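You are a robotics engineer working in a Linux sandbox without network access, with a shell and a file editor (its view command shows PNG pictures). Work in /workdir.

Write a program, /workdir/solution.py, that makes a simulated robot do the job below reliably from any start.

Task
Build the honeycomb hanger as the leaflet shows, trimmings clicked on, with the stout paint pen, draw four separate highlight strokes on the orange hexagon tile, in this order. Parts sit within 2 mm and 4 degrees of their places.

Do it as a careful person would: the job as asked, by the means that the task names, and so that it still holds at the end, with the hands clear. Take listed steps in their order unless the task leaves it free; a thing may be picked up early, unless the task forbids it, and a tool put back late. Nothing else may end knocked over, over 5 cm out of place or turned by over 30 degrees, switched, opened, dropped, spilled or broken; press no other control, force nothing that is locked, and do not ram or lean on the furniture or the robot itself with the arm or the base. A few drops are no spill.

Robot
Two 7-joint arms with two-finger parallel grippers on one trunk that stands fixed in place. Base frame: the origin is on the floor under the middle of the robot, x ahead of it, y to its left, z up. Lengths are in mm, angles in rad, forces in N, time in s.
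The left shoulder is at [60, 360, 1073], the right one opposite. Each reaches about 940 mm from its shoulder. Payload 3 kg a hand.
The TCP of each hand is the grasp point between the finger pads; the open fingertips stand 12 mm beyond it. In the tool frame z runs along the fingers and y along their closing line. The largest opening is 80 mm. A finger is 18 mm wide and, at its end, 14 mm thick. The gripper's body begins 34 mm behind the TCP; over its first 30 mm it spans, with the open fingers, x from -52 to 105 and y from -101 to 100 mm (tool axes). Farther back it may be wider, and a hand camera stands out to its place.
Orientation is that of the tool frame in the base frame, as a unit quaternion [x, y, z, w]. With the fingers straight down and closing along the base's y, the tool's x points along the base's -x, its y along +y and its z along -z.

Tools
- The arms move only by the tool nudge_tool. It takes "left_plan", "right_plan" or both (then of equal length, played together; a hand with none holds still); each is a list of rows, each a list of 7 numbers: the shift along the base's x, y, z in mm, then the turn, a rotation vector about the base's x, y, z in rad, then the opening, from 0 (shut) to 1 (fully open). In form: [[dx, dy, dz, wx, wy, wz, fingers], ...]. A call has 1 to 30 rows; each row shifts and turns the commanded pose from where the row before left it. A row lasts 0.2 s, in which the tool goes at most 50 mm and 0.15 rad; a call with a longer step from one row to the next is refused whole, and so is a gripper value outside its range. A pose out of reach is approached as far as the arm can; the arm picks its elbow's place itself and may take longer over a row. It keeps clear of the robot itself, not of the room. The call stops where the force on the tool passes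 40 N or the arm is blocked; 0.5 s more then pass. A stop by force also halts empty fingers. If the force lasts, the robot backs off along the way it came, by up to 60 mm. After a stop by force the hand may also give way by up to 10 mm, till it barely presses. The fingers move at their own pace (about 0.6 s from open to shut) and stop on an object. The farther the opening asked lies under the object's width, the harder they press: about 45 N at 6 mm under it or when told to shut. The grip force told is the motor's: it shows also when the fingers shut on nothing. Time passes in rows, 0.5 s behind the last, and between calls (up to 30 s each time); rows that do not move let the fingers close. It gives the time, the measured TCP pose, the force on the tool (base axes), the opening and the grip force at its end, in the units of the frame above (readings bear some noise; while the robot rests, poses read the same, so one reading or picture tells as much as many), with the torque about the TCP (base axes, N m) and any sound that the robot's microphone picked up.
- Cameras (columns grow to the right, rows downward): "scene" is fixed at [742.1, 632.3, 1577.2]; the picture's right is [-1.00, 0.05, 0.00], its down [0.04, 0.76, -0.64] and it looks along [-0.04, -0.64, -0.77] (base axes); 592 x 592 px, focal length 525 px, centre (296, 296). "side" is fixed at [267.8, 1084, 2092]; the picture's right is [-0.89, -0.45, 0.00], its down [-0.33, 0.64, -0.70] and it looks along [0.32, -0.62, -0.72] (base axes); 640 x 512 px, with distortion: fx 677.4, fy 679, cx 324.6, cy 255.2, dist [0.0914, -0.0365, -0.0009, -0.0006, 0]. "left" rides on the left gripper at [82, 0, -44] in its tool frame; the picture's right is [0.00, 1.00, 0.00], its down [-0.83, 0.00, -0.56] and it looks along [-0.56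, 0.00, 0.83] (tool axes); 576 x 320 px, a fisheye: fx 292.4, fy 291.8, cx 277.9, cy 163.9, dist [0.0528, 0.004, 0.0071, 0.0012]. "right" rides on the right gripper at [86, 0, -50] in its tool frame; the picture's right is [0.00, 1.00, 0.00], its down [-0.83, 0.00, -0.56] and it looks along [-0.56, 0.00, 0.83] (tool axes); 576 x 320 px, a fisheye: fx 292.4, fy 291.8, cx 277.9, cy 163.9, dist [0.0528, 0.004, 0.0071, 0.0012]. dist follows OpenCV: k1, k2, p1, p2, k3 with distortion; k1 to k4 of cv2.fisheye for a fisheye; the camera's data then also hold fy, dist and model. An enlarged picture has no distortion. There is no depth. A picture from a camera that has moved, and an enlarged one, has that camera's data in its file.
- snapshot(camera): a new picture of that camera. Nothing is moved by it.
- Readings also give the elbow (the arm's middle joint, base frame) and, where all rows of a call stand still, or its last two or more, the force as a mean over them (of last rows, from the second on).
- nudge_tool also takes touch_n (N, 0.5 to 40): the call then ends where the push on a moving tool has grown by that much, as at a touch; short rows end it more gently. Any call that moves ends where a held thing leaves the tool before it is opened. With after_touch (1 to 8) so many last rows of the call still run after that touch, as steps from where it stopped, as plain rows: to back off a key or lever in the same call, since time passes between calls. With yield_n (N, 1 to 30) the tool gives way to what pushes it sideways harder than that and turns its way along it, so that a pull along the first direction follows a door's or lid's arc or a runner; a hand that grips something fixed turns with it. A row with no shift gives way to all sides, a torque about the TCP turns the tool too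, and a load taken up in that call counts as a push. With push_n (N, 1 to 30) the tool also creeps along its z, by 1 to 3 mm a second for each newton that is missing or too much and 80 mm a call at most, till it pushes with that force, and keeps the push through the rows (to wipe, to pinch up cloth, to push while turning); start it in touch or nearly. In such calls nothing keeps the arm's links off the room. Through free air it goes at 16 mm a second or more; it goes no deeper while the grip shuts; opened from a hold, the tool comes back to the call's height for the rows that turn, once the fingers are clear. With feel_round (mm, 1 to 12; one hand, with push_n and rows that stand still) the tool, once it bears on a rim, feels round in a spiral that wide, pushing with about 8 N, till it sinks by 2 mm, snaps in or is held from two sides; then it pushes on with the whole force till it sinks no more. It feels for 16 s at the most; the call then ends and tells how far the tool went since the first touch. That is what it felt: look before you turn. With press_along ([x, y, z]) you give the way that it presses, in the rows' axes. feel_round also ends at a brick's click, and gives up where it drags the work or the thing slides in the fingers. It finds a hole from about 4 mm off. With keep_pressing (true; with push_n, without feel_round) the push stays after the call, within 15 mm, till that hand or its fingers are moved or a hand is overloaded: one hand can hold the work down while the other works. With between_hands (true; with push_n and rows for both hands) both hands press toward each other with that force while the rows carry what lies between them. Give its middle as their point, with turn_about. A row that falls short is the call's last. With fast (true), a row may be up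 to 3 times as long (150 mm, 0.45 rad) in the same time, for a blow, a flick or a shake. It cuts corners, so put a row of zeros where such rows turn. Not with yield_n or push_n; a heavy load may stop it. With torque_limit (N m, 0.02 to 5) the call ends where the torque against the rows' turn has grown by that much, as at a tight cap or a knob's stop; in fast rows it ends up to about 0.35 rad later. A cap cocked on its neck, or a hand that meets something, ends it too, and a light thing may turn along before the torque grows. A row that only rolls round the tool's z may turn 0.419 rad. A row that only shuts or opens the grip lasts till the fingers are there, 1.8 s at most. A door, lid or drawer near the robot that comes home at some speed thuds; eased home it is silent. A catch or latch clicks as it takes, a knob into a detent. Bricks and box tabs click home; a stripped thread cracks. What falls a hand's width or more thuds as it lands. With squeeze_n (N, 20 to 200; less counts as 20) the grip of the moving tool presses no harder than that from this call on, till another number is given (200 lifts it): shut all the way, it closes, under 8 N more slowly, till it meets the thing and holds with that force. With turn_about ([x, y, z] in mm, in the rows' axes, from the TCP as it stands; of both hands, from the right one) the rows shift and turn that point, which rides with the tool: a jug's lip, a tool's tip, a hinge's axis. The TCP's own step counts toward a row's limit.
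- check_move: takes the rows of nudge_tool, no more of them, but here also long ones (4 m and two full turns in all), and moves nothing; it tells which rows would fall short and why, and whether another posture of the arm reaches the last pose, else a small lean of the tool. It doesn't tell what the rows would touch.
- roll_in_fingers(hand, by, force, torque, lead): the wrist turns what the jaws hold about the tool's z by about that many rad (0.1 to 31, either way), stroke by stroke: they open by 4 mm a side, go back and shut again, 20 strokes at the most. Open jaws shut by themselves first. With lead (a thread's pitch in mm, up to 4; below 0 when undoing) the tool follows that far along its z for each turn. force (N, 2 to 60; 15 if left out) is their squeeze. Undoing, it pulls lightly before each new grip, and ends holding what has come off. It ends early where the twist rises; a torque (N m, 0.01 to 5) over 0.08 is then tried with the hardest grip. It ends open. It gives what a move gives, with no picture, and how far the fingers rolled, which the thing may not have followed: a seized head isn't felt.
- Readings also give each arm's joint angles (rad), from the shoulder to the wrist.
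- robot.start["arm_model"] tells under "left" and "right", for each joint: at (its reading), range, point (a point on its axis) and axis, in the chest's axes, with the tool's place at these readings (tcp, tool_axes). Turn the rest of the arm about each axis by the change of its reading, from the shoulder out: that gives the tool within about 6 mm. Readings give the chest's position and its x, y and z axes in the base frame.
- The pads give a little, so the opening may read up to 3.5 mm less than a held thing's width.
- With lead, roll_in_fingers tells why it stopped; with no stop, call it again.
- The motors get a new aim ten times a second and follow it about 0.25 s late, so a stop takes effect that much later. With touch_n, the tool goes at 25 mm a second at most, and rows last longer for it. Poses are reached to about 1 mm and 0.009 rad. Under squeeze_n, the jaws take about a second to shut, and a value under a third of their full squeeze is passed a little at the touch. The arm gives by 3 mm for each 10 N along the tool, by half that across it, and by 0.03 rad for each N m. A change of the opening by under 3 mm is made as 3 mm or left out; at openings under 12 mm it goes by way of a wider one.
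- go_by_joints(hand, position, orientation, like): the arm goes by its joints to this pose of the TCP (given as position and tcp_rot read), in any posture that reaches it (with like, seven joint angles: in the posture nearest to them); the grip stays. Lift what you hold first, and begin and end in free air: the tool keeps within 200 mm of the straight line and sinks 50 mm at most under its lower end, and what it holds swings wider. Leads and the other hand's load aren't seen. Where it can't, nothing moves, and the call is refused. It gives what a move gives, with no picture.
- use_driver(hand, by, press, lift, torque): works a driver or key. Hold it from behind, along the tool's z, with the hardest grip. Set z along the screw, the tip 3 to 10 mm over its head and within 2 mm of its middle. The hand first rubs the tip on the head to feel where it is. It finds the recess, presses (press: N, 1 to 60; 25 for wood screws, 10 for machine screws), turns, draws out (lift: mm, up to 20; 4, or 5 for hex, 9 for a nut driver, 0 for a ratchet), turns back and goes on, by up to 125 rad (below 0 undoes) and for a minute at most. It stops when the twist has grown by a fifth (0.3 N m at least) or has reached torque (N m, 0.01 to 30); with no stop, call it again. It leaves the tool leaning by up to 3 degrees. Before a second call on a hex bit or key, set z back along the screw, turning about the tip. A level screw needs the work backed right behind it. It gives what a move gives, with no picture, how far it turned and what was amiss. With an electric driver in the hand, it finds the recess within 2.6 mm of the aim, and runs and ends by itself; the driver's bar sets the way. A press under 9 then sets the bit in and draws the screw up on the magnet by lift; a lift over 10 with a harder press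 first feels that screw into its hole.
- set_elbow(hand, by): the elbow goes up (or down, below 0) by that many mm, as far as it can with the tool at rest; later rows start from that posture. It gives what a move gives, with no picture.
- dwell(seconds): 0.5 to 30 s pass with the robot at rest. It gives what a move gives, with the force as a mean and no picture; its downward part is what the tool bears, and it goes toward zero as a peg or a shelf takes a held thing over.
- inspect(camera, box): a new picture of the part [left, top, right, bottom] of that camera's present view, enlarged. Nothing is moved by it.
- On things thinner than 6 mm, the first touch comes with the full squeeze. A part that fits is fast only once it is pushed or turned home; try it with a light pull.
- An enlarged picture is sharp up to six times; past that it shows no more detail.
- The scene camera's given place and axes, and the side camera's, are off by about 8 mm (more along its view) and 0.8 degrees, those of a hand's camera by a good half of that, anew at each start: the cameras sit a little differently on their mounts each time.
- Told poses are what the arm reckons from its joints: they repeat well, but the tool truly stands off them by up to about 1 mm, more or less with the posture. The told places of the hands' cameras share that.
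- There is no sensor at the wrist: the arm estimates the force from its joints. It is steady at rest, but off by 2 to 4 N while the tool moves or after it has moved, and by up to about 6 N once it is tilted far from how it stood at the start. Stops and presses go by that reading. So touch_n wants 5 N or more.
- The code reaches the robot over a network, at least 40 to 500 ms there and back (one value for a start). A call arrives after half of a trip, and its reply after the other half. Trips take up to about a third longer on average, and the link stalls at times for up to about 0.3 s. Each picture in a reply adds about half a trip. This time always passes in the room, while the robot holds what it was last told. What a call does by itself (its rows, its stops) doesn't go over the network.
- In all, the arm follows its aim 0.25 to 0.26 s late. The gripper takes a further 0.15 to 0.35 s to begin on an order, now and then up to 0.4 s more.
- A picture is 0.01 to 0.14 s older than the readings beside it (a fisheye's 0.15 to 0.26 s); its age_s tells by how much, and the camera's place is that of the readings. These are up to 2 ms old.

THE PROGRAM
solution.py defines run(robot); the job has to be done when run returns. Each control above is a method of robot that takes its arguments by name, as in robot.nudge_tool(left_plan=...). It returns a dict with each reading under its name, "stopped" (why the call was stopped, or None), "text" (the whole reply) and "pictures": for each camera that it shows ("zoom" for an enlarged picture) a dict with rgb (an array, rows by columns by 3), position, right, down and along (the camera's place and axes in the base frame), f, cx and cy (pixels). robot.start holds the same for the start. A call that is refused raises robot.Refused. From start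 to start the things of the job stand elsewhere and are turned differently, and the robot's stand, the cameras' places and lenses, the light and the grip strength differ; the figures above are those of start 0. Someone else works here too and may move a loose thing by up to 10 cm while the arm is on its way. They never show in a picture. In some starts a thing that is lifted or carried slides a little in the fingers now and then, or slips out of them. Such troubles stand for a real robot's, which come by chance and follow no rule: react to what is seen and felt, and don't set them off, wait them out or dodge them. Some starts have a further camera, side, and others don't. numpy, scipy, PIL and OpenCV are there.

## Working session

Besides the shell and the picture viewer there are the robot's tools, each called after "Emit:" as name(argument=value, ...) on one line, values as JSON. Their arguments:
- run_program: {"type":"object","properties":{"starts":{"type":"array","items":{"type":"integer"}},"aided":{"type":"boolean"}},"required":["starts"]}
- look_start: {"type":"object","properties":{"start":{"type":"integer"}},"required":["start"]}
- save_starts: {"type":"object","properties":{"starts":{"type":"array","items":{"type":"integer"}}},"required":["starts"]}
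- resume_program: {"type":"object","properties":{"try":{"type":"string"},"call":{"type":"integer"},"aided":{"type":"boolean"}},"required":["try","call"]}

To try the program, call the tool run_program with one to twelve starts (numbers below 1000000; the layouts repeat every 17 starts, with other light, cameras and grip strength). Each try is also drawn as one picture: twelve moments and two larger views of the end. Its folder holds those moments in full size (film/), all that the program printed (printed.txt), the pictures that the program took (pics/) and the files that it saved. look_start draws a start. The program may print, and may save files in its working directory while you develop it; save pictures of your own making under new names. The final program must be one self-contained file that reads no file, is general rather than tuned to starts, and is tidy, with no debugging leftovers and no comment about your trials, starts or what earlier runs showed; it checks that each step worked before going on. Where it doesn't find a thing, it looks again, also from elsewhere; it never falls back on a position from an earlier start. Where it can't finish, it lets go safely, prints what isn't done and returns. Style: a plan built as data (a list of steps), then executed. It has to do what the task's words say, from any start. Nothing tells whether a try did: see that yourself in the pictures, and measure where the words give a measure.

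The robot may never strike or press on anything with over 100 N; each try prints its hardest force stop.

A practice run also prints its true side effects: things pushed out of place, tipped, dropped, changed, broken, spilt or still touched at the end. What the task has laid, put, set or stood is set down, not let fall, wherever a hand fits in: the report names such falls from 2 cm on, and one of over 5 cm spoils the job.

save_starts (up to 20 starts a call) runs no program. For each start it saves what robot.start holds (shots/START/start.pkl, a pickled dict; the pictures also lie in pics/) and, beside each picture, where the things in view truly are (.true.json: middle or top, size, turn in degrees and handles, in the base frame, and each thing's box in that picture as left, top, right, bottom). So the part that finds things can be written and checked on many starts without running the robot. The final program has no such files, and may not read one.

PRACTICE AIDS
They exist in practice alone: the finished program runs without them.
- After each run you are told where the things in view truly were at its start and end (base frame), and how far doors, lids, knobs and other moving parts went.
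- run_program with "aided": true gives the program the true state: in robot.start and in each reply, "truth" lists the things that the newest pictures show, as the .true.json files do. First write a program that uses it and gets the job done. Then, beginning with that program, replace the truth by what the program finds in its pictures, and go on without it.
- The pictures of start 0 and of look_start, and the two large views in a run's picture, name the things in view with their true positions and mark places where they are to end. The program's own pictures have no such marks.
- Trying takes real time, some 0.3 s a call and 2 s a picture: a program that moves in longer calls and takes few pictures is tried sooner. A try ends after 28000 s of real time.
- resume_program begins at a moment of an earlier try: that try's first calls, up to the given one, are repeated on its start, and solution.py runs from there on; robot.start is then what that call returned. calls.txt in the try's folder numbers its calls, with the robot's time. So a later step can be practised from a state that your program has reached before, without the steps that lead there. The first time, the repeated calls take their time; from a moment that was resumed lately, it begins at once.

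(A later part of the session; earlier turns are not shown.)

```bash
cd /workdir && cat dev/p7_job.py
```

```text
# --------------------------------------------------------------------------- the work

LIFTS = (42.0, 62.0, 92.0, 150.0)   # heights above the table at which a load may be carried, the lowest first
# Where a hole is tried for its peg, along and across the line of sight; the camera judges distance least well.
PEG_SEARCH = [(0, 0), (0, 0), (1.3, 0), (-1.3, 0), (0, 1.2), (0, -1.2), (2.5, 0), (-2.5, 0)]
PRESSES = ((32, 1.0), (40, 1.0), (40, 2.5))     # the force and the step of each press on a trimming
# The strokes run along the orange tile's x; they lie at these y.
STROKES, STROKE_LENGTH = (4.0, -4.0, -12.0, -20.0), 25.0
NIB_DEPTHS = (1.6, 2.4, 3.2, 3.2)   # how far past its touch the pen is aimed; the arm's give turns that into a push


class Load:
    """A thing in a hand: its pose in the tool's axes, and the stance in which it was taken."""

    def __init__(self, name, hold, T):
        self.name, self.hand, self.grip, self.origin = name, hold.hand, hold.grip, hold.hand.stance
        self.held = inv(self.hand.tool) @ T
        self.width = self.gap = self.hand.gap
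        self.stowable = name == "pen"

    def pose(self):
        return self.hand.tool @ self.held

    def shape(self):
        squeezed = self.name == "bow" and self.gap < 13
        return bow_shape(round(self.gap + 1, 1) / 16) if squeezed else KINDS[self.name].shape

    def gone(self):
        """Whether the fingers have closed on nothing."""
        if abs(self.hand.gap - self.gap) > 0.4 or "left the tool" in str(self.hand.stopped):
            self.hand.settle_grip()
            self.gap = self.hand.gap
        return self.gap < min(0.5 * self.width, 6)

    def stance_at(self, point, stance):
        """A stance with this one's heading and tilt that brings the thing to the point."""
        return stance + np.r_[point - (tool_pose(stance) @ self.held)[:3, 3], 0, 0]

    def stance_for(self, T):
        """The stance that brings the thing to this pose, upright as far as the hand can make it."""
        return self.stance_at(T[:3, 3], self.hand.wound(stance_of(T @ inv(self.held))))


class Job(Scout):
    """The actions that the plan is made of."""

    def __init__(self, robot):
        super().__init__(robot)
        self.placed = {}        # for each part, the hand and the stance that put it on its seat
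        self.clicked = set()
        self.begun = set()      # the strokes that the pen has started on
        self.stand_trail = []   # the places from which the pen's stand was shifted

    # ----- taking and shifting

    def find_again(self, hand, name):
        """Looks for a thing that is not where it was thought to be."""
        if not (name in self.fallen and self.sight_fallen(hand, name, KINDS[name].middle(self.bench.at[name]))):
            self.search({"stand" if name == "pen" and name not in self.fallen else name})

    def take(self, name, hold):
        """Grips a thing, looking at it on the way.  Tells whether it still lay as the hold was meant for."""
        hand, grip, stance = hold.hand, hold.grip, hold.stance
        askew = self.bench.askew(name)
        self.travel(hand, raised(stance, HOVER), grip.gap())
        for height, shift in ((HOVER, 14), (0, 5)):
            if not self.sight(hand, name, shift, 0.25):
                if askew and not height:
                    break
                self.find_again(hand, name)
                return False
            T = self.bench.at[name]
            stance = hand.wound(grip.stance(T))
            stance[2] += max(0, self.bench.height - 0.5 - KINDS[name].lowest(T))
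            blockers = self.bench.in_the_way(hand.balls(stance, grip.gap()), self.bench.group(name), 0)
            unforeseen = blockers - hold.blockers or askew != self.bench.askew(name)
            if norm(stance[:2] - hold.stance[:2]) > 10 or height and unforeseen:
                return False
            if height:
                self.follow(hand, raised(stance, 30))
            if height or norm(stance[:2] - hand.tool[:2, 3]) > 1.5 or abs(stance[3] - hand.stance[3]) > 2 * DEG:
                arrived = hand.move(stance, step=4, rest=3, touch_n=10)
                if not arrived and norm(hand.tool[:3, 3] - stance[:3]) > (5 if askew else 2.5):
                    self.bench.shunned.append(stance)
                    raise Trouble(f"the fingers do not get down to the {KINDS[name].title}")
        hand.grip(0)
        loosely = grip.rough or askew or name == "bow"
        if not (6 < hand.gap < grip.gap() - 3 if loosely else -3.5 < hand.gap - grip.width < 2):
            self.bench.shunned.append(stance)
            self.let_go(hand, grip.gap())
            raise Trouble(f"the fingers did not close on the {KINDS[name].title}")
        return True

    def let_go(self, hand, gap):
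        hand.grip(gap)
        self.load = None
        self.follow(hand, raised(hand.stance, 10), raised(hand.stance, HOVER), step=15, rest=3)

    def shift(self, move):
        """Slides a thing over the table, or lifts it a little on the way, and sees where it ends."""
        name, hand, grip = move.name, move.hold.hand, move.hold.grip
        if not self.take(name, move.hold):
            return
        load, askew = Load(name, move.hold, self.bench.at[name]), self.bench.askew(name)
        goal = hand.wound(grip.landing(self.bench.at[name], move.goal))
        if not askew:
            goal[2] = load.origin[2]
        top = max(goal[2], load.origin[2]) + move.lift + 0.5
        if not hand.move(at_height(load.origin, top), at_height(goal, top), step=15):
            goal = at_height(hand.stance, goal[2])
        if move.lift and not load.gone():
            hand.move(raised(goal, -4), step=3, touch_n=8)
        elif not load.gone():
            hand.move(goal, step=4, rest=2)
        if KINDS[name].tumbles and (grip.rough or load.gone()):
            self.fallen.add(name)
        T = load.pose()
        self.bench.put(name, T if askew else pose(*T[:2, 3], self.bench.height, yaw_of(T)))
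        self.lost.add(name)
        self.let_go(hand, grip.gap())
        turn = np.pi if grip.rough or name == "stand" else 0.3
        if askew or load.gap < 6 or not self.sight(hand, name, 25 if grip.rough else 12, turn):
            self.find_again(hand, name)
        self.lost.discard(name)

    def push(self, name, hand, start, end):
        """Pushes a thing along with the shut fingertips, and sees where it ends."""
        expected = KINDS[name].middle(self.bench.at[name])
        self.travel(hand, raised(start, HOVER), FULL_GAP)
        if not self.sight(hand, name, 14, 0.25):
            return self.find_again(hand, name)
        if norm(KINDS[name].middle(self.bench.at[name]) - expected) > 4:
            return
        self.bench.shunned.append(start)
        self.fallen.add(name)
        self.follow(hand, raised(start, 25), gap=0, rest=5)
        if hand.move(start, step=3, touch_n=8):
            hand.move(end, step=3, touch_n=10)
        self.follow(hand, raised(hand.stance, HOVER), step=15, rest=3)
        self.sight(hand, "frame", 14, 0.15)
        self.search({name})

    def make_way(self, move):
        """Pushes or shifts a thing, and remembers from where if it is the pen's stand."""
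        if isinstance(move, Push):
            return self.push(*move)
        if move.name == "stand":
            self.stand_trail.append(self.bench.at["stand"])
        self.shift(move)

    def bring_frame(self):
        """Slides the frame to where the hands can work on it, first clearing its way."""
        for _ in range(10):
            move = self.planner.frame_move()
            if move is None:
                return
            self.make_way(move)
            if move.name == "frame" and norm(self.bench.at["frame"][:2, 3] - move.goal[:2, 3]) < 10:
                return
        raise Trouble("the frame could not be brought within reach")

    def fetch(self, name):
        """Takes a part so that it can be mounted, first shifting what it takes.  Gives the stance for placing it."""
        for _ in range(14):
            if not self.bench.askew(name) and not self.planner.placings(name):
                self.bring_frame()
            pair = self.planner.mounting(name)
            if pair is None:
                move = self.planner.way_for(name)
                if move is None:
                    break
                self.make_way(move)
            elif self.take(name, pair[0]):
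                self.take_up(name, pair[0])
                return pair[1].stance
        self.lost.add(name)
        raise Trouble(f"the {KINDS[name].title} could not be taken")

    def take_up(self, name, hold):
        self.load = Load(name, hold, self.bench.at[name])
        self.bench.forget(name)
        self.fallen.discard(name)
        self.measure_load()

    def check_load(self):
        if self.load.gone():
            raise Trouble(f"the {KINDS[self.load.name].title} slipped out of the fingers")

    def measure_load(self):
        """Finds how the load sits in the fingers, where it may have slid."""
        self.check_load()
        load = self.load
        view = self.picture(load.hand, load.name, load.pose(), 6)
        found = self.fit(load.hand, load.name, load.pose(), 4, 0.15, (0.7, 0.02), view)
        for enough, slide in ((0.78, 8), (CONVINCING, 24)):
            if found.quality < enough:
                loose = self.fit(load.hand, load.name, load.pose(), 8, 0.3, (slide, 0.15), view)
                found = max(found, loose, key=BY_QUALITY)
        if found.quality < CONVINCING:
            raise Trouble(f"the {KINDS[load.name].title} does not sit right in the fingers")
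        load.held = inv(load.hand.tool) @ found.pose

    def carry(self, goal):
        """Brings the load to the goal, as low over the table as it can go."""
        load, hand = self.load, self.load.hand
        ground = hand.stance[2] - load.pose()[2, 3] + self.bench.height
        way = self.planner.route(hand, hand.stance, goal, ground + np.array(LIFTS), load.gap, (load.name, load.held))
        self.follow(hand, *way, step=20, rest=3)

    def approach(self, hand, stance):
        """Comes down on a stance in stages, each of which makes up for the miss of the one before."""
        for height, step in ((6, 2.5), (3, 1.5), (0, 1.5)):
            self.follow(hand, raised(stance, height), step=step, rest=2)

    def lower(self, hand, stance, force, step=1.2):
        """Goes down towards a stance till it meets that force.  Gives how far above the stance it stays."""
        deepest = raised(stance, -3 - 0.7 * force)
        hand.move(deepest, step=max(step, norm(deepest[:3] - hand.stance[:3]) / (MOST_ROWS - 1)), touch_n=force)
        if self.load:
            self.check_load()
        return hand.tool[2, 3] - stance[2]

    # ----- mounting

    def sight_frame(self, hand, name):
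        """Looks at the frame round a part's seat."""
        view = hand.look(apply(self.bench.seat(name), ring(75, 0)))
        if not (self.sight(hand, "frame", 5, 0.05, view=view) or self.sight(hand, "frame", 25, 0.3)):
            self.lost.add("frame")
            raise Trouble("the frame is not where it was")

    def line_up(self):
        """Looks at the load and the frame.  Gives the stance that puts the load on its seat."""
        load = self.load
        self.measure_load()
        self.sight_frame(load.hand, load.name)
        seat, period = self.bench.seat(load.name), KINDS[load.name].period
        turn = wrap(yaw_of(seat) - yaw_of(load.pose()), period) if period else 0
        return load.stance_for(pose(*seat[:3, 3], yaw_of(load.pose()) + turn))

    def thread(self):
        """Slips the load over its peg and down to its seat.  Gives the stance of the seat."""
        load, hand = self.load, self.load.hand
        peg = PEG_TOP - SEATS[load.name][2, 3]
        for tried, offset in enumerate(PEG_SEARCH):
            goal = self.line_up()
            goal[:2] += apply(pose(yaw=goal[3]), [*offset, 0])[:2]
            self.approach(hand, raised(goal, peg + 2.5))
            if self.lower(hand, goal, 8) < (2.2 if load.name in POCKETS and not tried else 3.3):
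                return goal
            self.follow(hand, at_height(hand.stance, goal[2] + peg + 11), step=5, rest=3)
        raise Trouble(f"the {KINDS[load.name].title} does not go onto its peg")

    def place(self, name):
        """Fetches a part and leaves it on its peg; a trimming is pushed as hard as the grip allows."""
        placing = self.fetch(name)
        hand, gap, clicks = self.load.hand, self.load.grip.gap(), self.load.hand.clicks
        self.carry(raised(placing, PEG_TOP + 9 - SEATS[name][2, 3]))
        goal = self.thread()
        if name in PEGS and hand.clicks == clicks:
            self.lower(hand, goal, 15, step=0.6)
        if name in PEGS and hand.clicks > clicks:
            self.clicked.add(name)
        self.bench.fasten(name)
        self.placed[name] = (hand, goal)
        self.let_go(hand, gap)

    def seated(self, name, turn):
        """Looks, if need be from other sides too, whether a part sits on its seat and within that turn."""
        kind = KINDS[name]
        proud = 1.5 if name in PEGS and name not in self.clicked else 0
        other_sides = [(hold.hand, hold.stance) for hold in self.planner.placings(name)[:2]]
        for hand, stance in [self.placed[name]] + other_sides:
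            self.hover(hand, stance)
            self.sight_frame(hand, name)
            seat = self.bench.seat(name) @ pose(z=proud)
            found = self.fit(hand, name, seat, 4, 0.15, (0.6, 0.03))
            miss = inv(seat) @ found.pose
            in_place = norm(miss[:2, 3]) < 2 and abs(miss[2, 3]) < 2.5 and lean_of(miss) < 4 * DEG
            in_line = not kind.period or abs(wrap(yaw_of(miss), kind.period)) < turn
            if found.quality > CONVINCING and in_place and in_line:
                return True
            if found.quality > 0.9 and name not in self.clicked:
                break
        return False

    def hover(self, hand, stance):
        if norm(hand.stance[:3] - raised(stance, HOVER)[:3]) > 15 or abs(hand.stance[3] - stance[3]) > 0.2:
            self.travel(hand, raised(stance, HOVER), 40)

    def press_home(self, name):
        """Presses on the top of a trimming with the shut fingers till it clicks."""
        hand, stance = self.placed[name]
        for force, step in PRESSES:
            clicks = hand.clicks
            self.hover(hand, stance)
            top = np.r_[apply(self.bench.seat(name), [0, 0, KINDS[name].height + FINGERTIP]), stance[3], 0]
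            self.follow(hand, raised(top, 20), gap=0, rest=5)
            self.follow(hand, raised(top, 5), step=5)
            self.lower(hand, top, force, step)
            if hand.clicks > clicks:
                self.clicked.add(name)
            self.follow(hand, raised(top, 20), step=5)
            self.follow(hand, raised(stance, HOVER), gap=40, rest=4)
            if name in self.clicked:
                return
            self.sight_frame(hand, name)
        raise Trouble(f"the {KINDS[name].title} does not click")

    def mount(self, name):
        """Puts a part on its seat, clicks it home if it is a trimming, and sees that it sits right."""
        if name not in self.bench.mounted:
            self.place(name)
        if name not in self.clicked and not self.seated(name, 2.5 * DEG):
            self.bench.unfasten(name)
            self.fallen.add(name)
            if not self.sight(self.placed[name][0], name, 6, 0.3):
                self.lost.add(name)
            raise Trouble(f"the {KINDS[name].title} does not sit right on its peg")
        if name in PEGS:
            if name not in self.clicked:
                self.press_home(name)
            if not self.seated(name, 4.5 * DEG):
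                raise Trouble(f"the {KINDS[name].title} clicked on, but is not seen in its place")

    # ----- drawing

    def fetch_pen(self):
        """Takes the pen out of its stand and carries it to the orange tile."""
        for _ in range(6):
            pair = self.planner.drawing()
            if pair is None:
                self.bring_frame()
            elif self.take("pen", pair[0]):
                hand = pair[0].hand
                self.take_up("pen", pair[0])
                self.follow(hand, raised(hand.stance, STAND_HEIGHT + 14 - PEN_FOOT), step=10)
                self.carry(raised(pair[1].stance, 24))
                return
        raise Trouble("the pen could not be taken")

    def nib_stance(self, x, y):
        """The stance that brings the nib to a point of the orange tile's face."""
        point = apply(self.bench.at["orange"], [x, y, TILE_HEIGHT])
        return self.load.stance_for(pose(*point, yaw_of(self.load.pose())))

    def view_tile(self):
        """Holds the pen where it hides none of the strokes, and looks at it and at the orange tile."""
        hand = self.load.hand
        stance = raised(self.nib_stance(0, 8 if unit(hand.stance[3]) @ self.bench.at["orange"][:2, 1] > 0 else -24), 24)
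        self.follow(hand, at_height(hand.stance, stance[2]), stance, step=10, rest=3)
        self.measure_load()
        self.sight_frame(hand, "orange")
        view = self.picture(hand, "orange", self.bench.at["orange"], 4)
        found = self.fit(hand, "orange", self.bench.at["orange"], 4, 0.1, view=view)
        if found.quality < CONVINCING:
            raise Trouble("the orange tile is not seen on its seat")
        self.bench.put("orange", levelled(found.pose))
        return view

    def painted(self, view, y):
        """Whether the tile shows white along a stroke."""
        strip = box(np.linspace(-0.38, 0.38, 40) * STROKE_LENGTH, y + np.linspace(-2.5, 2.5, 21), [TILE_HEIGHT])
        rgb = view.sample(view.rgb, view.pixels(apply(self.bench.at["orange"], strip).reshape(40, 21, 3)))
        return np.mean(np.any(rgb[..., 2] > 0.55 * rgb[..., 0], axis=1)) > 0.8

    def draw(self, y):
        """Draws a stroke on the orange tile, pressing harder till it shows."""
        if self.load is None:
            self.return_pen()
            self.fetch_pen()
            if self.painted(self.view_tile(), y) and y in self.begun:
                return
        hand = self.load.hand
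        for depth in NIB_DEPTHS:
            start, end = (self.nib_stance(side * STROKE_LENGTH / 2, y) for side in (-1, 1))
            self.follow(hand, at_height(start, hand.stance[2]), raised(start, 12), step=10)
            self.approach(hand, raised(start, 3))
            touch = self.lower(hand, start, 5, step=0.6)
            if abs(touch) < 2.5:
                self.begun.add(y)
                hand.move(raised(start, touch - depth), raised(start, touch - depth), raised(end, touch - depth),
                          raised(end, touch - depth), raised(end, touch + 8), step=1.5)
                self.check_load()
            if self.painted(self.view_tile(), y) and y in self.begun:
                return
        raise Trouble("the pen leaves no stroke")

    def pick_up_pen(self):
        """Takes the fallen pen so that it can be stood up, first shifting it if need be."""
        for _ in range(10):
            hold = self.planner.standing_up()
            if hold is None:
                move = self.planner.way_for("pen")
                if move is None:
                    break
                self.make_way(move)
            elif self.take("pen", hold):
                return self.take_up("pen", hold)
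        self.lost.add("pen")
        raise Trouble("the fallen pen could not be picked up")

    def return_pen(self):
        """Stands the pen in its stand, from the hand or from where it fell."""
        if self.load is None and self.bench.askew("pen"):
            self.pick_up_pen()
        if self.load is None:
            return
        load, hand = self.load, self.load.hand
        clear = STAND_HEIGHT + 2 - PEN_FOOT
        for _ in range(5):
            hold = self.planner.stowing(hand, np.arctan2(-load.held[0, 2], -load.held[2, 2]))
            if hold is None:
                break
            self.carry(load.stance_at(apply(self.bench.at["stand"], [0, 0, STAND_HEIGHT + 16]), hold.stance))
            self.measure_load()
            if not self.sight(hand, "stand", 14, 0.25):
                self.search({"stand"})
                continue
            goal = load.stance_for(pose(*apply(self.bench.at["stand"], [0, 0, PEN_FOOT]), yaw_of(load.pose())))
            self.approach(hand, raised(goal, clear))
            if self.lower(hand, goal, 8, step=2) < 5:
                self.bench.put("pen", load.pose())
                self.let_go(hand, load.grip.gap())
                if self.sight(hand, "pen", 5, 0):
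                    return
                self.lost.add("stand")
                raise Trouble("the pen is not seen in its stand")
            self.follow(hand, raised(goal, clear + 14), step=5, rest=3)
        raise Trouble("the pen does not go into its stand")

    def restore_stand(self):
        """Slides the pen's stand back the way it came, if it had to make way."""
        spots = sorted(box(range(-15, 16, 15), range(-15, 16, 15), [0]), key=norm)
        for _ in range(3 * len(self.stand_trail)):
            while self.stand_trail and norm(self.bench.at["stand"][:2, 3] - self.stand_trail[-1][:2, 3]) < 25:
                self.stand_trail.pop()
            goals = [pose(*spot) @ home for home in self.stand_trail[-1:] for spot in spots]
            move = self.planner.shift_to("stand", goals)
            if move is None:
                break
            self.shift(move)
        if self.stand_trail:
            raise Trouble("the pen stand could not be put back")

    # ----- troubles

    def set_down(self):
        """Puts the load back where it came from."""
        load, hand = self.load, self.load.hand
        if load.stowable:
            load.stowable = False
            return self.return_pen()
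        self.carry(raised(load.origin, STAND_HEIGHT + 14 if load.name == "pen" else 20))
        self.lower(hand, load.origin, 8, step=2)
        self.lose()
        self.let_go(hand, load.grip.gap())

    def lose(self):
        """Notes that the load is out of the hand, and has to be looked for."""
        self.bench.put(self.load.name, self.load.pose())
        self.lost.add(self.load.name)
        self.fallen.add(self.load.name)
        self.load = None

    def clear_hands(self):
        """Leaves both hands empty and well above the table."""
        if self.load and self.load.gone():
            print(f"the {KINDS[self.load.name].title} fell")
            self.lose()
        elif self.load:
            self.set_down()
        for hand in self.hands:
            if hand.stance[2] < self.bench.height + TRAVEL - 5:
                self.follow(hand, at_height(hand.stance, self.bench.height + TRAVEL), step=15)

    def attempt(self, step):
        """Does a step.  After a trouble it clears the hands, finds again what may have moved, and tries anew."""
        for tried in range(TRIES):
            try:
                if tried:
                    self.clear_hands()
                    self.search(self.lost, skip=tried - 1)
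                step.action(self, *step.arguments)
                return True
            except Exception as trouble:    # a refused call or a fit that breaks down is a trouble like the others
                print(f"{step.text}: {trouble}")
        return False

    def withdraw(self):
        self.clear_hands()
        for hand in self.hands:
            self.park(hand)


# --------------------------------------------------------------------------- the plan

class Step(NamedTuple):
    text: str
    action: Callable
    arguments: tuple = ()


TRIES = 7
PLAN = [
    Step("take the hands out of the view", Job.withdraw),
    Step("find the parts", Job.survey),
    Step("bring the frame within reach", Job.bring_frame),
    *(Step(f"lay the {KINDS[name].title} into the frame", Job.mount, (name,)) for name in ("orange", "white", "teal")),
    *(Step(f"click the {KINDS[name].title} on", Job.mount, (name,)) for name in ("bead", "sunflower", "bee", "bow")),
    *(Step(f"draw stroke {k}", Job.draw, (y,)) for k, y in enumerate(STROKES, 1)),
    Step("put the pen back", Job.return_pen),
    Step("put the pen stand back", Job.restore_stand),
]
LEAVE = Step("let go and clear the hands", Job.withdraw)


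def run(robot):
    job = Job(robot)
    left = list(itertools.dropwhile(job.attempt, PLAN))
    if not job.attempt(LEAVE):
        left.append(LEAVE)
    print("not done: " + "; ".join(step.text for step in left) if left else "done")
```

```bash
cd /workdir && cat dev/p5_bench.py
```

```text
# --------------------------------------------------------------------------- the table and what is on it

ROOM = 2.5                                  # the least distance that a finger or a load keeps from a thing
COSY, EASY, FARTHEST = 0.78, 0.88, 0.965    # the strain allowed where there is a choice, for fine work, and at all
LEAFLET_LEAN = 0.6                          # how far the leaflet leans back for each mm of its height
HOPELESS = 3000                             # the cost from which a move is not worth making


class Bench:
    """What is known of the table: its height and outline, the leaflet, and the poses of the things."""

    def __init__(self, height):
        self.height = height
        self.outline = self.sides = self.leaflet = None
        self.at, self.mounted = {}, set()
        self.shunned = []       # the stances in which a hand has failed
        self.tabulated = None   # the things' discs, kept till one of them moves

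    def lay_out(self, charts):
        """Takes the table's outline and the leaflet's lower edge from the charts."""
        bare = np.vstack([chart.points[::3, ::3][chart.bare[::3, ::3]] for chart in charts])[:, :2]
        rows = np.unique(bare[:, 0] // 20, return_inverse=True)[1]
        self.sides = [np.median(end(bare[:, 1], rows, np.arange(rows.max() + 1)))
                      for end in (ndimage.minimum, ndimage.maximum)]
        self.outline = ConvexHull(bare[(bare[:, 1] > self.sides[0]) & (bare[:, 1] < self.sides[1])]).equations
        paper = np.vstack([chart.points[chart.paper] for chart in charts])
        if len(paper) < 500:
            raise Trouble("the leaflet is not in view")
        y, column = np.unique(paper[:, 1] // 6 * 6 + 3, return_inverse=True)
        x = ndimage.minimum(paper[:, 0], column, np.arange(len(y)))
        lines = [(slope, offset) for slope in np.arange(-0.6, 0.61, 0.02) for offset in (x - slope * y)[::3]]
        slope, offset = max(lines, key=lambda line: np.sum(abs(x - line[0] * y - line[1]) < 5))
        foot = y[abs(x - slope * y - offset) < 9]
        middle = (foot.min() + foot.max()) / 2
        self.leaflet = (pose(offset + slope * middle, middle, self.height, -np.arctan(slope)),
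                        np.ptp(foot) / 2 * np.hypot(1, slope))

    def askew(self, name, T=None):
        """Whether a thing lies tipped or on top of others, as after a fall."""
        T = self.at[name] if T is None else T
        if name == "pen":
            return lean_of(T) > 10 * DEG
        return name not in self.mounted and (lean_of(T) > 5 * DEG or name in SEATS and T[2, 3] > self.height + 4)

    def group(self, name):
        """The thing and all that moves with it."""
        riders = {"frame": self.mounted, "stand": {"pen"}}.get(name, set())
        return {name} | {rider for rider in riders if rider in self.at and not self.askew(rider)}

    def put(self, name, T):
        if name == "frame":
            self.at.update({part: T @ SEATS[part] for part in self.mounted})
        if name == "stand" and name in self.at and "pen" in self.group(name):
            self.at["pen"] = T @ inv(self.at["stand"]) @ self.at["pen"]
        self.at[name], self.tabulated = T, None

    def fasten(self, name):
        self.mounted = self.mounted | {name}
        self.put(name, self.seat(name))

    def unfasten(self, name):
        self.mounted = self.mounted - {name}

    def forget(self, *names):
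        self.at, self.tabulated = {name: T for name, T in self.at.items() if name not in names}, None

    def supposing(self, name, T):
        """The bench as it would be with a thing at that pose."""
        other = copy.copy(self)
        other.at = dict(self.at)
        other.put(name, T)
        return other

    def seat(self, name):
        return self.at["frame"] @ SEATS[name]

    def footprint(self, name):
        """A thing with its riders as (x, y, lowest z, radius)."""
        return np.vstack([KINDS[n].discs(self.at[n])[:, :4] for n in self.group(name)])

    def covered(self):
        """The discs (x, y, radius) of the table on which things stand."""
        return np.vstack([self.footprint(name) for name in self.at] + [np.zeros((0, 4))])[:, [0, 1, 3]]

    def on_table(self, balls):
        return np.all(balls[:, :2] @ self.outline[:, :2].T + self.outline[:, 2] + balls[:, 3:] < 0)

    def distances(self, balls, skip=()):
        """How far the balls keep from each thing that reaches up to them, from the leaflet and the room."""
        if self.tabulated is None:
            self.tabulated = {name: KINDS[name].discs(T) for name, T in self.at.items()}
        found = {}
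        for name, discs in self.tabulated.items():
            low = balls[balls[:, 2] < discs[:, 4].max() + 1]
            if name not in skip and len(low):
                apart = cdist(low[:, :2], discs[:, :2]) - low[:, 3:] - discs[:, 3]
                found[name] = np.where(low[:, 2:3] < discs[:, 4] + 1, apart, np.inf).min()
        foot, half_width = self.leaflet
        behind, along, above = apply(inv(foot), balls[:, :3]).T
        found["leaflet"] = np.min(np.maximum(LEAFLET_LEAN * above - behind, abs(along) - half_width) - balls[:, 3]) - 8
        inside = np.minimum(balls[:, 1] - self.sides[0], self.sides[1] - balls[:, 1]) - balls[:, 3] + 35
        found["room"] = np.min(inside[above < 280], initial=np.inf)
        if balls[:, 2].min() < self.height - 3:
            found["table"] = 0.0
        return found

    def in_the_way(self, balls, skip=(), room=ROOM):
        return {name for name, distance in self.distances(balls, skip).items() if distance < room}

    def neared(self, name, balls):
        """What a thing would come too close to on a way, given as its footprints from the first one on."""
        before = self.distances(balls[:len(self.footprint(name))], self.group(name))
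        return {other for other, distance in self.distances(balls, self.group(name)).items()
                if distance < min(ROOM, before.get(other, np.inf) - 1)}


class Hold(NamedTuple):
    """A grip that a hand can take, with what it costs and what is in its way."""

    cost: float
    hand: Hand
    grip: Grip
    stance: np.ndarray
    blockers: set


class Move(NamedTuple):
    """A thing is to be taken like this and shifted to the goal, lifted by that much."""

    name: str
    hold: Hold
    goal: np.ndarray
    lift: float


class Push(NamedTuple):
    """A thing is to be pushed by the shut fingertips as they go from one stance to the other."""

    name: str
    hand: Hand
    start: np.ndarray
    end: np.ndarray


class Planner:
    """Chooses hands, grips, places and ways for the things as they stand on a bench."""

    TILTS = {"frame": (0, 12, 20), "stand": (0, 15, 30, 42), "pen": (0, 15, 30, 42),
             "part": (0, 12, 20, -12, -22, -30, -37, -44)}

    def __init__(self, hands, bench):
        self.hands, self.bench = hands, bench

    def supposing(self, name, T):
        return Planner(self.hands, self.bench.supposing(name, T))

    def holds(self, name, choice, T=None, strain=FARTHEST):
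        """The grips of that choice that a hand reaches, the best first."""
        T, holds = self.bench.at[name] if T is None else T, []
        own = self.bench.group(name) - (set(PEGS) if name == "frame" else set())
        for hand, grip in itertools.product(self.hands, choice):
            stance = hand.wound(grip.stance(T))
            if hand.strain(stance) < strain:
                apart = self.bench.distances(hand.balls(stance, grip.gap()), own)
                failures = sum(norm((stance - failed) * [1, 1, 0, 40, 40]) < 12 for failed in self.bench.shunned)
                cost = (300 * max(0, hand.strain(stance) - 0.7) + 8 * abs(hand.wrist_turn(stance))
                        + 3 * max(0, 15 - min(apart.values())) + 90 * abs(grip.tilt - grip.pitch(T))
                        + (80 + 8 * grip.tips) * grip.rough + 150 * failures)
                holds.append(Hold(cost, hand, grip, stance, {n for n in apart if apart[n] < ROOM}))
        return sorted(holds, key=lambda hold: hold.cost)

    def handles(self, name):
        """The holds by which a thing can be shifted."""
        kind, T, tilts = KINDS[name], self.bench.at[name], self.TILTS.get(name, self.TILTS["part"])
        choice = frame_handles(self.bench.mounted) if name == "frame" else kind.handles
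        if name == "stand" and "pen" not in self.bench.group(name):
            choice = kind.pinches
        if self.bench.askew(name):
            rises = [(grip, abs(grip.across(T)[2])) for grip in kind.pinches]
            choice = [grip for grip, rise in rises
                      if rise < 0.3 and grip.tips + rise * grip.width / 2 < kind.height - 3.5]
            if lean_of(T) > 150 * DEG:      # a thing on its back rolls over most easily about its longest line
                choice = [grip for grip in choice if grip.width > 0.95 * max(other.width for other in choice)]
            tilts = self.TILTS["part"]
        choice = [grip._replace(tilt=tilt * DEG) for grip in choice for tilt in tilts]
        return self.holds(name, [grip for grip in choice if grip.rough or abs(grip.tilt - grip.pitch(T)) < 100 * DEG])

    def placings(self, name):
        """The free holds on a part just over its seat."""
        holds = self.holds(name, KINDS[name].grips, self.bench.seat(name) @ pose(z=2), EASY)
        return [hold for hold in holds if not hold.blockers]

    def mounting(self, name, strain=0.94):
        """The best pair of holds to take a part and put it on its seat in one go, or None."""
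        period, placings = KINDS[name].period, self.placings(name) if lean_of(self.bench.at[name]) < 5 * DEG else []
        pairs = [(pick, place) for pick in self.holds(name, KINDS[name].grips, strain=strain) if not pick.blockers
                 for place in placings if place.hand is pick.hand
                 and (not period or abs(wrap(pick.grip.heading - place.grip.heading, period)) < 0.01)]
        return min(pairs, key=lambda p: p[0].cost + p[1].cost + 12 * abs(p[0].stance[3] - p[1].stance[3]), default=None)

    def sweep(self, hand, stances, gap, load=None):
        """The balls of the hand and those of its load (name, pose in the hand) along a way; None if out of reach."""
        way = [stances[0], *between(stances, 14, 0.14)]
        if max(hand.strain(stance) for stance in way) > FARTHEST + 0.01:
            return None
        carried = [np.zeros((0, 4))]
        if load:
            name, held = load
            carried = [self.bench.supposing(name, tool_pose(stance) @ held).footprint(name) for stance in way]
        return np.vstack([hand.balls(stance, gap) for stance in way]), np.vstack(carried)

    def route(self, hand, start, goal, heights, gap, load=None):
        """Stances from start to goal: up to one of the heights, across, if need be by a detour, and down.

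        A load stays over the table and goes round other things rather than over them.
        """
        start, goal = hand.wound(start), hand.wound(goal)
        vias = [(start[:2] + goal[:2]) / 2, *box(range(480, 840, 30), hand.sign * np.arange(-180, 520, 35), [0])[:, :2]]
        radius, things = KINDS[load[0]].radius if load else 0, self.bench.covered()

        def toll(a, b):
            over = (cdist(np.linspace(a, b, 25), things[:, :2]) - things[:, 2]).min(1) < radius + 8 if load else 0
            return norm(b - a) * (1 + 6 * np.mean(over))

        vias = [via for via in vias if not load or self.bench.on_table(np.r_[via, 0, radius + 25][None])]
        vias.sort(key=lambda via: toll(start[:2], via) + toll(via, goal[:2]))
        for height, via in itertools.product(heights, vias[:40:1 if load else 2] + vias[40:200:8]):
            up, over = (at_height(s, max(height, s[2])) for s in (start, goal))
            share = (norm(via - up[:2]) + 1) / (norm(via - up[:2]) + norm(via - over[:2]) + 2)
            way = [up, hand.wound(np.r_[via, (up + share * (over - up))[2:]]), over]
            swept = self.sweep(hand, way, gap, load)
            if swept and not self.bench.in_the_way(np.vstack(swept)):
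                return way + [goal]
        raise Trouble("no free way for the hand")

    def shifting(self, name, hold, goal, lift):
        """What is in the way of a straight shift of a thing, and the balls that it sweeps."""
        ends = [hold.stance, hold.hand.wound(hold.grip.landing(self.bench.at[name], goal))]
        stances = [at_height(end, max(ends[0][2], ends[1][2]) + lift) for end in ends]
        held = inv(tool_pose(hold.stance)) @ self.bench.at[name]
        swept = self.sweep(hold.hand, stances, hold.grip.gap(), (name, held))
        if not swept:
            return {"reach"}, None
        hand = np.vstack([swept[0], *(hold.hand.balls(end, hold.grip.gap()) for end in ends)])
        load = swept[1] + [0, 0, 0, 4]
        blockers = self.bench.in_the_way(hand, self.bench.group(name)) | self.bench.neared(name, load)
        return blockers, np.vstack([hand, load])

    def goals(self, name, xs, ys, turns, per_turn, tipped=False):
        """Poses on a grid, at rest or tipped as the thing is, each with how far it would have to go."""
        T, kind = self.bench.at[name], KINDS[name]
        here = kind.middle(T)[:2]
        attitude = pose(yaw=yaw_of(T)) @ (PEN_LYING if name == "pen" else np.eye(4))
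        if tipped:
            attitude = pose(*-here, -kind.lowest(T)) @ T
        goals = [(norm(here - (x, y)) + per_turn * abs(turn), pose(x, y, self.bench.height, turn) @ attitude)
                 for x, y, turn in box(xs, ys, np.array(turns) * DEG)]
        return sorted(goals, key=lambda goal: goal[0])

    def places(self, name, tipped=False):
        """The poses to which a thing may be shifted, the nearest first."""
        T = self.bench.at[name]
        if name == "stand":
            # Dragged by its pen, the stand turns till a corner leads; along its diagonals it keeps its turn.
            goals = [T @ pose(*far * unit((corner + aside) * DEG))
                     for far in range(40, 300, 20) for aside in (0, -12, 12) for corner in range(45, 360, 90)]
        else:
            grid = range(560, 860, 25), range(-500, 501, 25), (0, -45, 45, -90, 90)
            goals = [goal for _, goal in self.goals(name, *grid, 50, tipped)]
        return [goal for goal in goals if any(norm(goal[:2, 3] - hand.shoulder[:2]) < 780 for hand in self.hands)]

    def shift_to(self, name, goals, suits=lambda goal: True):
        """A move that takes a thing to the first of these goals that is free and suits, or None."""
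        T, askew = self.bench.at[name], self.bench.askew(name)
        holds = [hold for hold in self.handles(name) if not hold.blockers]
        margin = [0, 0, 0, -20 if name == "frame" else 15]
        for goal in goals if holds else ():
            there = self.bench.supposing(name, goal)
            footprint = there.footprint(name)
            if there.in_the_way(footprint, there.group(name), 18) or not there.on_table(footprint + margin):
                continue
            able = [hold for hold in holds[:60] if hold.hand.strain(hold.grip.landing(T, goal)) < FARTHEST
                    and (not askew or hold.grip.rights(T, goal))][:8]
            if able and suits(goal):
                for lift, hold in itertools.product((32, 48) if askew else (0, 30), able):
                    barred = lift and not askew and (hold.grip.rough or name in ("stand", "frame"))
                    if not (barred or self.shifting(name, hold, goal, lift)[0]):
                        return Move(name, hold, goal, lift)
        return None

    def handy(self, name):
        """Whether a hand can take a thing firmly and with ease."""
        if self.bench.askew(name):
            return name == "pen" and self.standing_up(COSY) is not None
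        return any(not hold.blockers for hold in self.holds(name, KINDS[name].grips, strain=COSY))

    def shift_aside(self, name, balls=None, frame=None, ready=True):
        """A move that takes a thing clear of the balls, to where it is handy or even ready for mounting."""
        final = self if frame is None else self.supposing("frame", frame)

        def suits(goal):
            there = final.supposing(name, goal)
            if balls is not None and there.bench.in_the_way(balls, room=15) & there.bench.group(name):
                return False
            return there.mounting(name, COSY) is not None if ready and name in SEATS else there.handy(name)

        return self.shift_to(name, self.places(name), suits)

    def shift_tipped(self, name):
        """A move that takes a tipped part, as it lies, to where a hand can stand it up."""

        def suits(goal):
            upright = pose(*KINDS[name].middle(goal)[:2], self.bench.height, yaw_of(goal))
            return any(not hold.blockers and hold.grip.rights(goal, upright)
                       and max(map(hold.hand.strain, (hold.stance, hold.grip.landing(goal, upright)))) < EASY
                       for hold in self.supposing(name, goal).handles(name))

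        return self.shift_to(name, self.places(name, tipped=True), suits)

    def way_for(self, name):
        """The next move towards getting a part mounted that can't be mounted from where it lies."""
        move = self.shift_aside(name) or (None if self.handy(name) else self.shift_aside(name, ready=False))
        if move is None and name in SEATS and self.bench.askew(name):
            move = self.shift_tipped(name)
        loose = set(self.bench.at) - self.bench.group("frame") - {name}
        blocked = [(hold.cost + 200 * len(movers) + 200 * ("stand" in movers), hold, movers)
                   for hold in self.handles(name) if hold.blockers and hold.blockers <= loose
                   for movers in [sorted({"stand" if n == "pen" else n for n in hold.blockers})]]
        for _, hold, movers in sorted(blocked, key=lambda entry: entry[0])[:4]:
            if move is None:
                inward = np.r_[70 * unit(hold.hand.bearing(hold.stance)), 0, 0, 0]
                balls = np.vstack([hold.hand.balls(hold.stance - k * inward, hold.grip.gap()) for k in range(3)])
                move = self.shift_aside(movers[0], balls) or self.shift_aside(movers[0], balls, ready=False)
        return move or self.frame_away(name) or self.pushing(name)

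    def frame_away(self, name):
        """A move that draws the frame back from a thing which lies too close to it for the fingers, or None."""

        def hindered(F):
            holds = self.supposing("frame", F).handles(name)
            return sum(not hold.blockers.isdisjoint(self.bench.group("frame")) for hold in holds)

        T, steps = self.bench.at["frame"], np.arange(-90, 91, 15)
        before = hindered(T)
        if not before or KINDS[name].lowest(self.bench.at[name]) > self.bench.height + 4:
            return None
        goals = [F for _, F in self.goals("frame", T[0, 3] + steps, T[1, 3] + steps, (0, -15, 15, -30, 30), 150)]
        return (self.shift_to("frame", goals, lambda F: self.supposing("frame", F).workable() and hindered(F) < before / 2)
                or self.shift_to("frame", goals, lambda F: hindered(F) < before / 2))

    def pushing(self, name):
        """The shortest push that gives the fingers more room round a thing, or None."""
        T = self.bench.at[name]
        before = sum(not hold.blockers for hold in self.handles(name))
        for far, side in itertools.product(range(15, 91, 15), np.arange(0, 360, 15) * DEG):
            goals = [pose(*gone * unit(side)) @ T for gone in range(0, far + 1, 5)]
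            lane = np.vstack([self.bench.supposing(name, goal).footprint(name) for goal in goals]) + [0, 0, 4, -2]
            if self.bench.neared(name, lane) or not self.bench.on_table(lane):
                continue
            push = self.push_along(name, side, far)
            if push and sum(not hold.blockers for hold in self.supposing(name, goals[-1]).handles(name)) > before + 2:
                return push
        return None

    def push_along(self, name, side, far):
        """A push on the middle of a thing towards that side, as low as the fingertips get; or None."""
        T, kind, way = self.bench.at[name], KINDS[name], unit(side)
        middle, discs = kind.middle(T)[:2], kind.discs(T)
        met = discs[abs((discs[:, :2] - middle) @ unit(side + 90 * DEG)) < discs[:, 3] + FINGER_WIDTH / 2]
        behind = middle + way * (np.min((met[:, :2] - middle) @ way - met[:, 3]) - 18)
        if any(norm(behind - failed[:2]) < 6 for failed in self.bench.shunned):
            return None
        heights = np.arange(max(met[:, 2].min(), self.bench.height) + 3, met[:, 4].max() - 3, 1.5)
        for z, tilt, heading, hand in itertools.product(heights, (0, 20), (0, 180, 90, 270), self.hands):
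            start = hand.wound(Grip(heading * DEG, 0, 0, tilt=tilt * DEG).stance(pose(*behind, z, side)))
            end = hand.wound(start + np.r_[(far + 7) * way, 0, 0, 0])
            swept = self.sweep(hand, [start, end], 0)
            if swept and not (self.bench.in_the_way(swept[0], {name}) or self.bench.in_the_way(hand.balls(start, 0))):
                return Push(name, hand, start, end)
        return None

    def stowing(self, hand, tilt, strain=FARTHEST):
        """The best hold on the pen in its stand for a hand that is tilted against it by that much, or None."""
        choice = [grip._replace(tilt=tilt) for grip in KINDS["pen"].grips]
        holds = [hold for hold in self.holds("pen", choice, self.bench.at["stand"] @ pose(z=PEN_FOOT), strain)
                 if hold.hand is hand and not hold.blockers]
        return min(holds, key=lambda hold: hold.cost - 70 * tilt * np.cos(hold.stance[3] - hand.bearing(hold.stance)),
                   default=None)

    def standing_up(self, strain=EASY):
        """The best hold on the fallen pen with which it can be stood in its stand, or None."""
        for hold in self.handles("pen"):
            tilt = hold.grip.tilt - hold.grip.pitch(self.bench.at["pen"])
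            fits = hold.grip.tips == PEN_TIPS and -71 * DEG < tilt < 56 * DEG and hold.hand.strain(hold.stance) < strain
            if fits and not hold.blockers and self.stowing(hold.hand, tilt):
                return hold
        return None

    def drawing(self):
        """The best pair of holds to take the pen and to draw with it on the orange tile, or None."""
        stowed = self.supposing("pen", self.bench.at["stand"] @ pose(z=PEN_FOOT)) if self.bench.askew("pen") else self
        picks = {(hold.hand, hold.grip.tilt): hold for hold in stowed.handles("pen")[::-1] if not hold.blockers}
        choice = [Grip(side * 90 * DEG, 2 * PEN_RADIUS, PEN_TIPS, tilt=tilt * DEG)
                  for side in (1, -1) for tilt in self.TILTS["pen"]]
        pairs = [(picks[hold.hand, hold.grip.tilt], hold)
                 for hold in self.holds("pen", choice, self.bench.seat("orange") @ pose(0, -8, TILE_HEIGHT), 0.92)
                 if (hold.hand, hold.grip.tilt) in picks and not hold.blockers]
        return min(pairs, key=lambda pair: pair[0].cost + pair[1].cost, default=None)

    def workable(self):
        """Whether all the work that is left can be done with the frame where it is."""
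        left = set(SEATS) - self.bench.mounted
        return all(self.placings(name) for name in left) and self.drawing() is not None

    def frame_move(self):
        """The next move towards a frame that the hands can work on; None if they can."""
        bench, loose = self.bench, set(SEATS) - self.bench.mounted

        def handovers(F):
            """About how many shifts the loose parts would need with the frame at that pose."""
            count = 0
            for name in loose:
                places = np.array([(F @ SEATS[name])[:2, 3], bench.at[name][:2, 3]])
                away = [norm(places - hand.shoulder[:2]) for hand in self.hands]
                count += min((1 * (part > 785) + 1 * (part > 880) for seat, part in away if seat < 768), default=99)
            return count

        turns = (0, -12, 12, -25, 25, -50, 50, -75, 75)
        goals = self.goals("frame", range(620, 800, 15), range(-160, 161, 20), turns, 200)
        goals = sorted(((cost + 40 + 120 * handovers(F), F) for cost, F in goals), key=lambda goal: goal[0])
        least = 120 * handovers(bench.at["frame"]) if self.workable() else HOPELESS
        best, obstacles, lane = None, [], None
        holds = [hold for hold in self.handles("frame") if hold.blockers <= loose]
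        for cost, F in goals:
            if cost >= least:
                break
            there = self.supposing("frame", F)
            footprint = there.bench.footprint("frame")
            crowding = there.bench.in_the_way(footprint, bench.group("frame"), 14)
            if cost + 170 * len(crowding) >= least or not crowding <= loose or not bench.on_table(footprint):
                continue
            there.bench.forget(*crowding)
            for hold in holds[:10] if there.workable() else ():
                blockers, swept = self.shifting("frame", hold, F, 0)
                total = cost + 0.3 * hold.cost + 170 * len(blockers | crowding)
                if blockers <= loose and total < least:
                    least, best = total, Move("frame", hold, F, 0)
                    obstacles, lane = sorted(blockers | crowding), np.vstack([swept, footprint])
        if least >= HOPELESS:
            raise Trouble("there is no place for the frame that the hands reach")
        if not obstacles:
            return best
        moves = (self.shift_aside(name, lane, best.goal, ready) for ready in (True, False) for name in obstacles)
        move = next((move for move in moves if move), None)
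        if move is None:
            raise Trouble("the frame's way can't be cleared")
        return move
```

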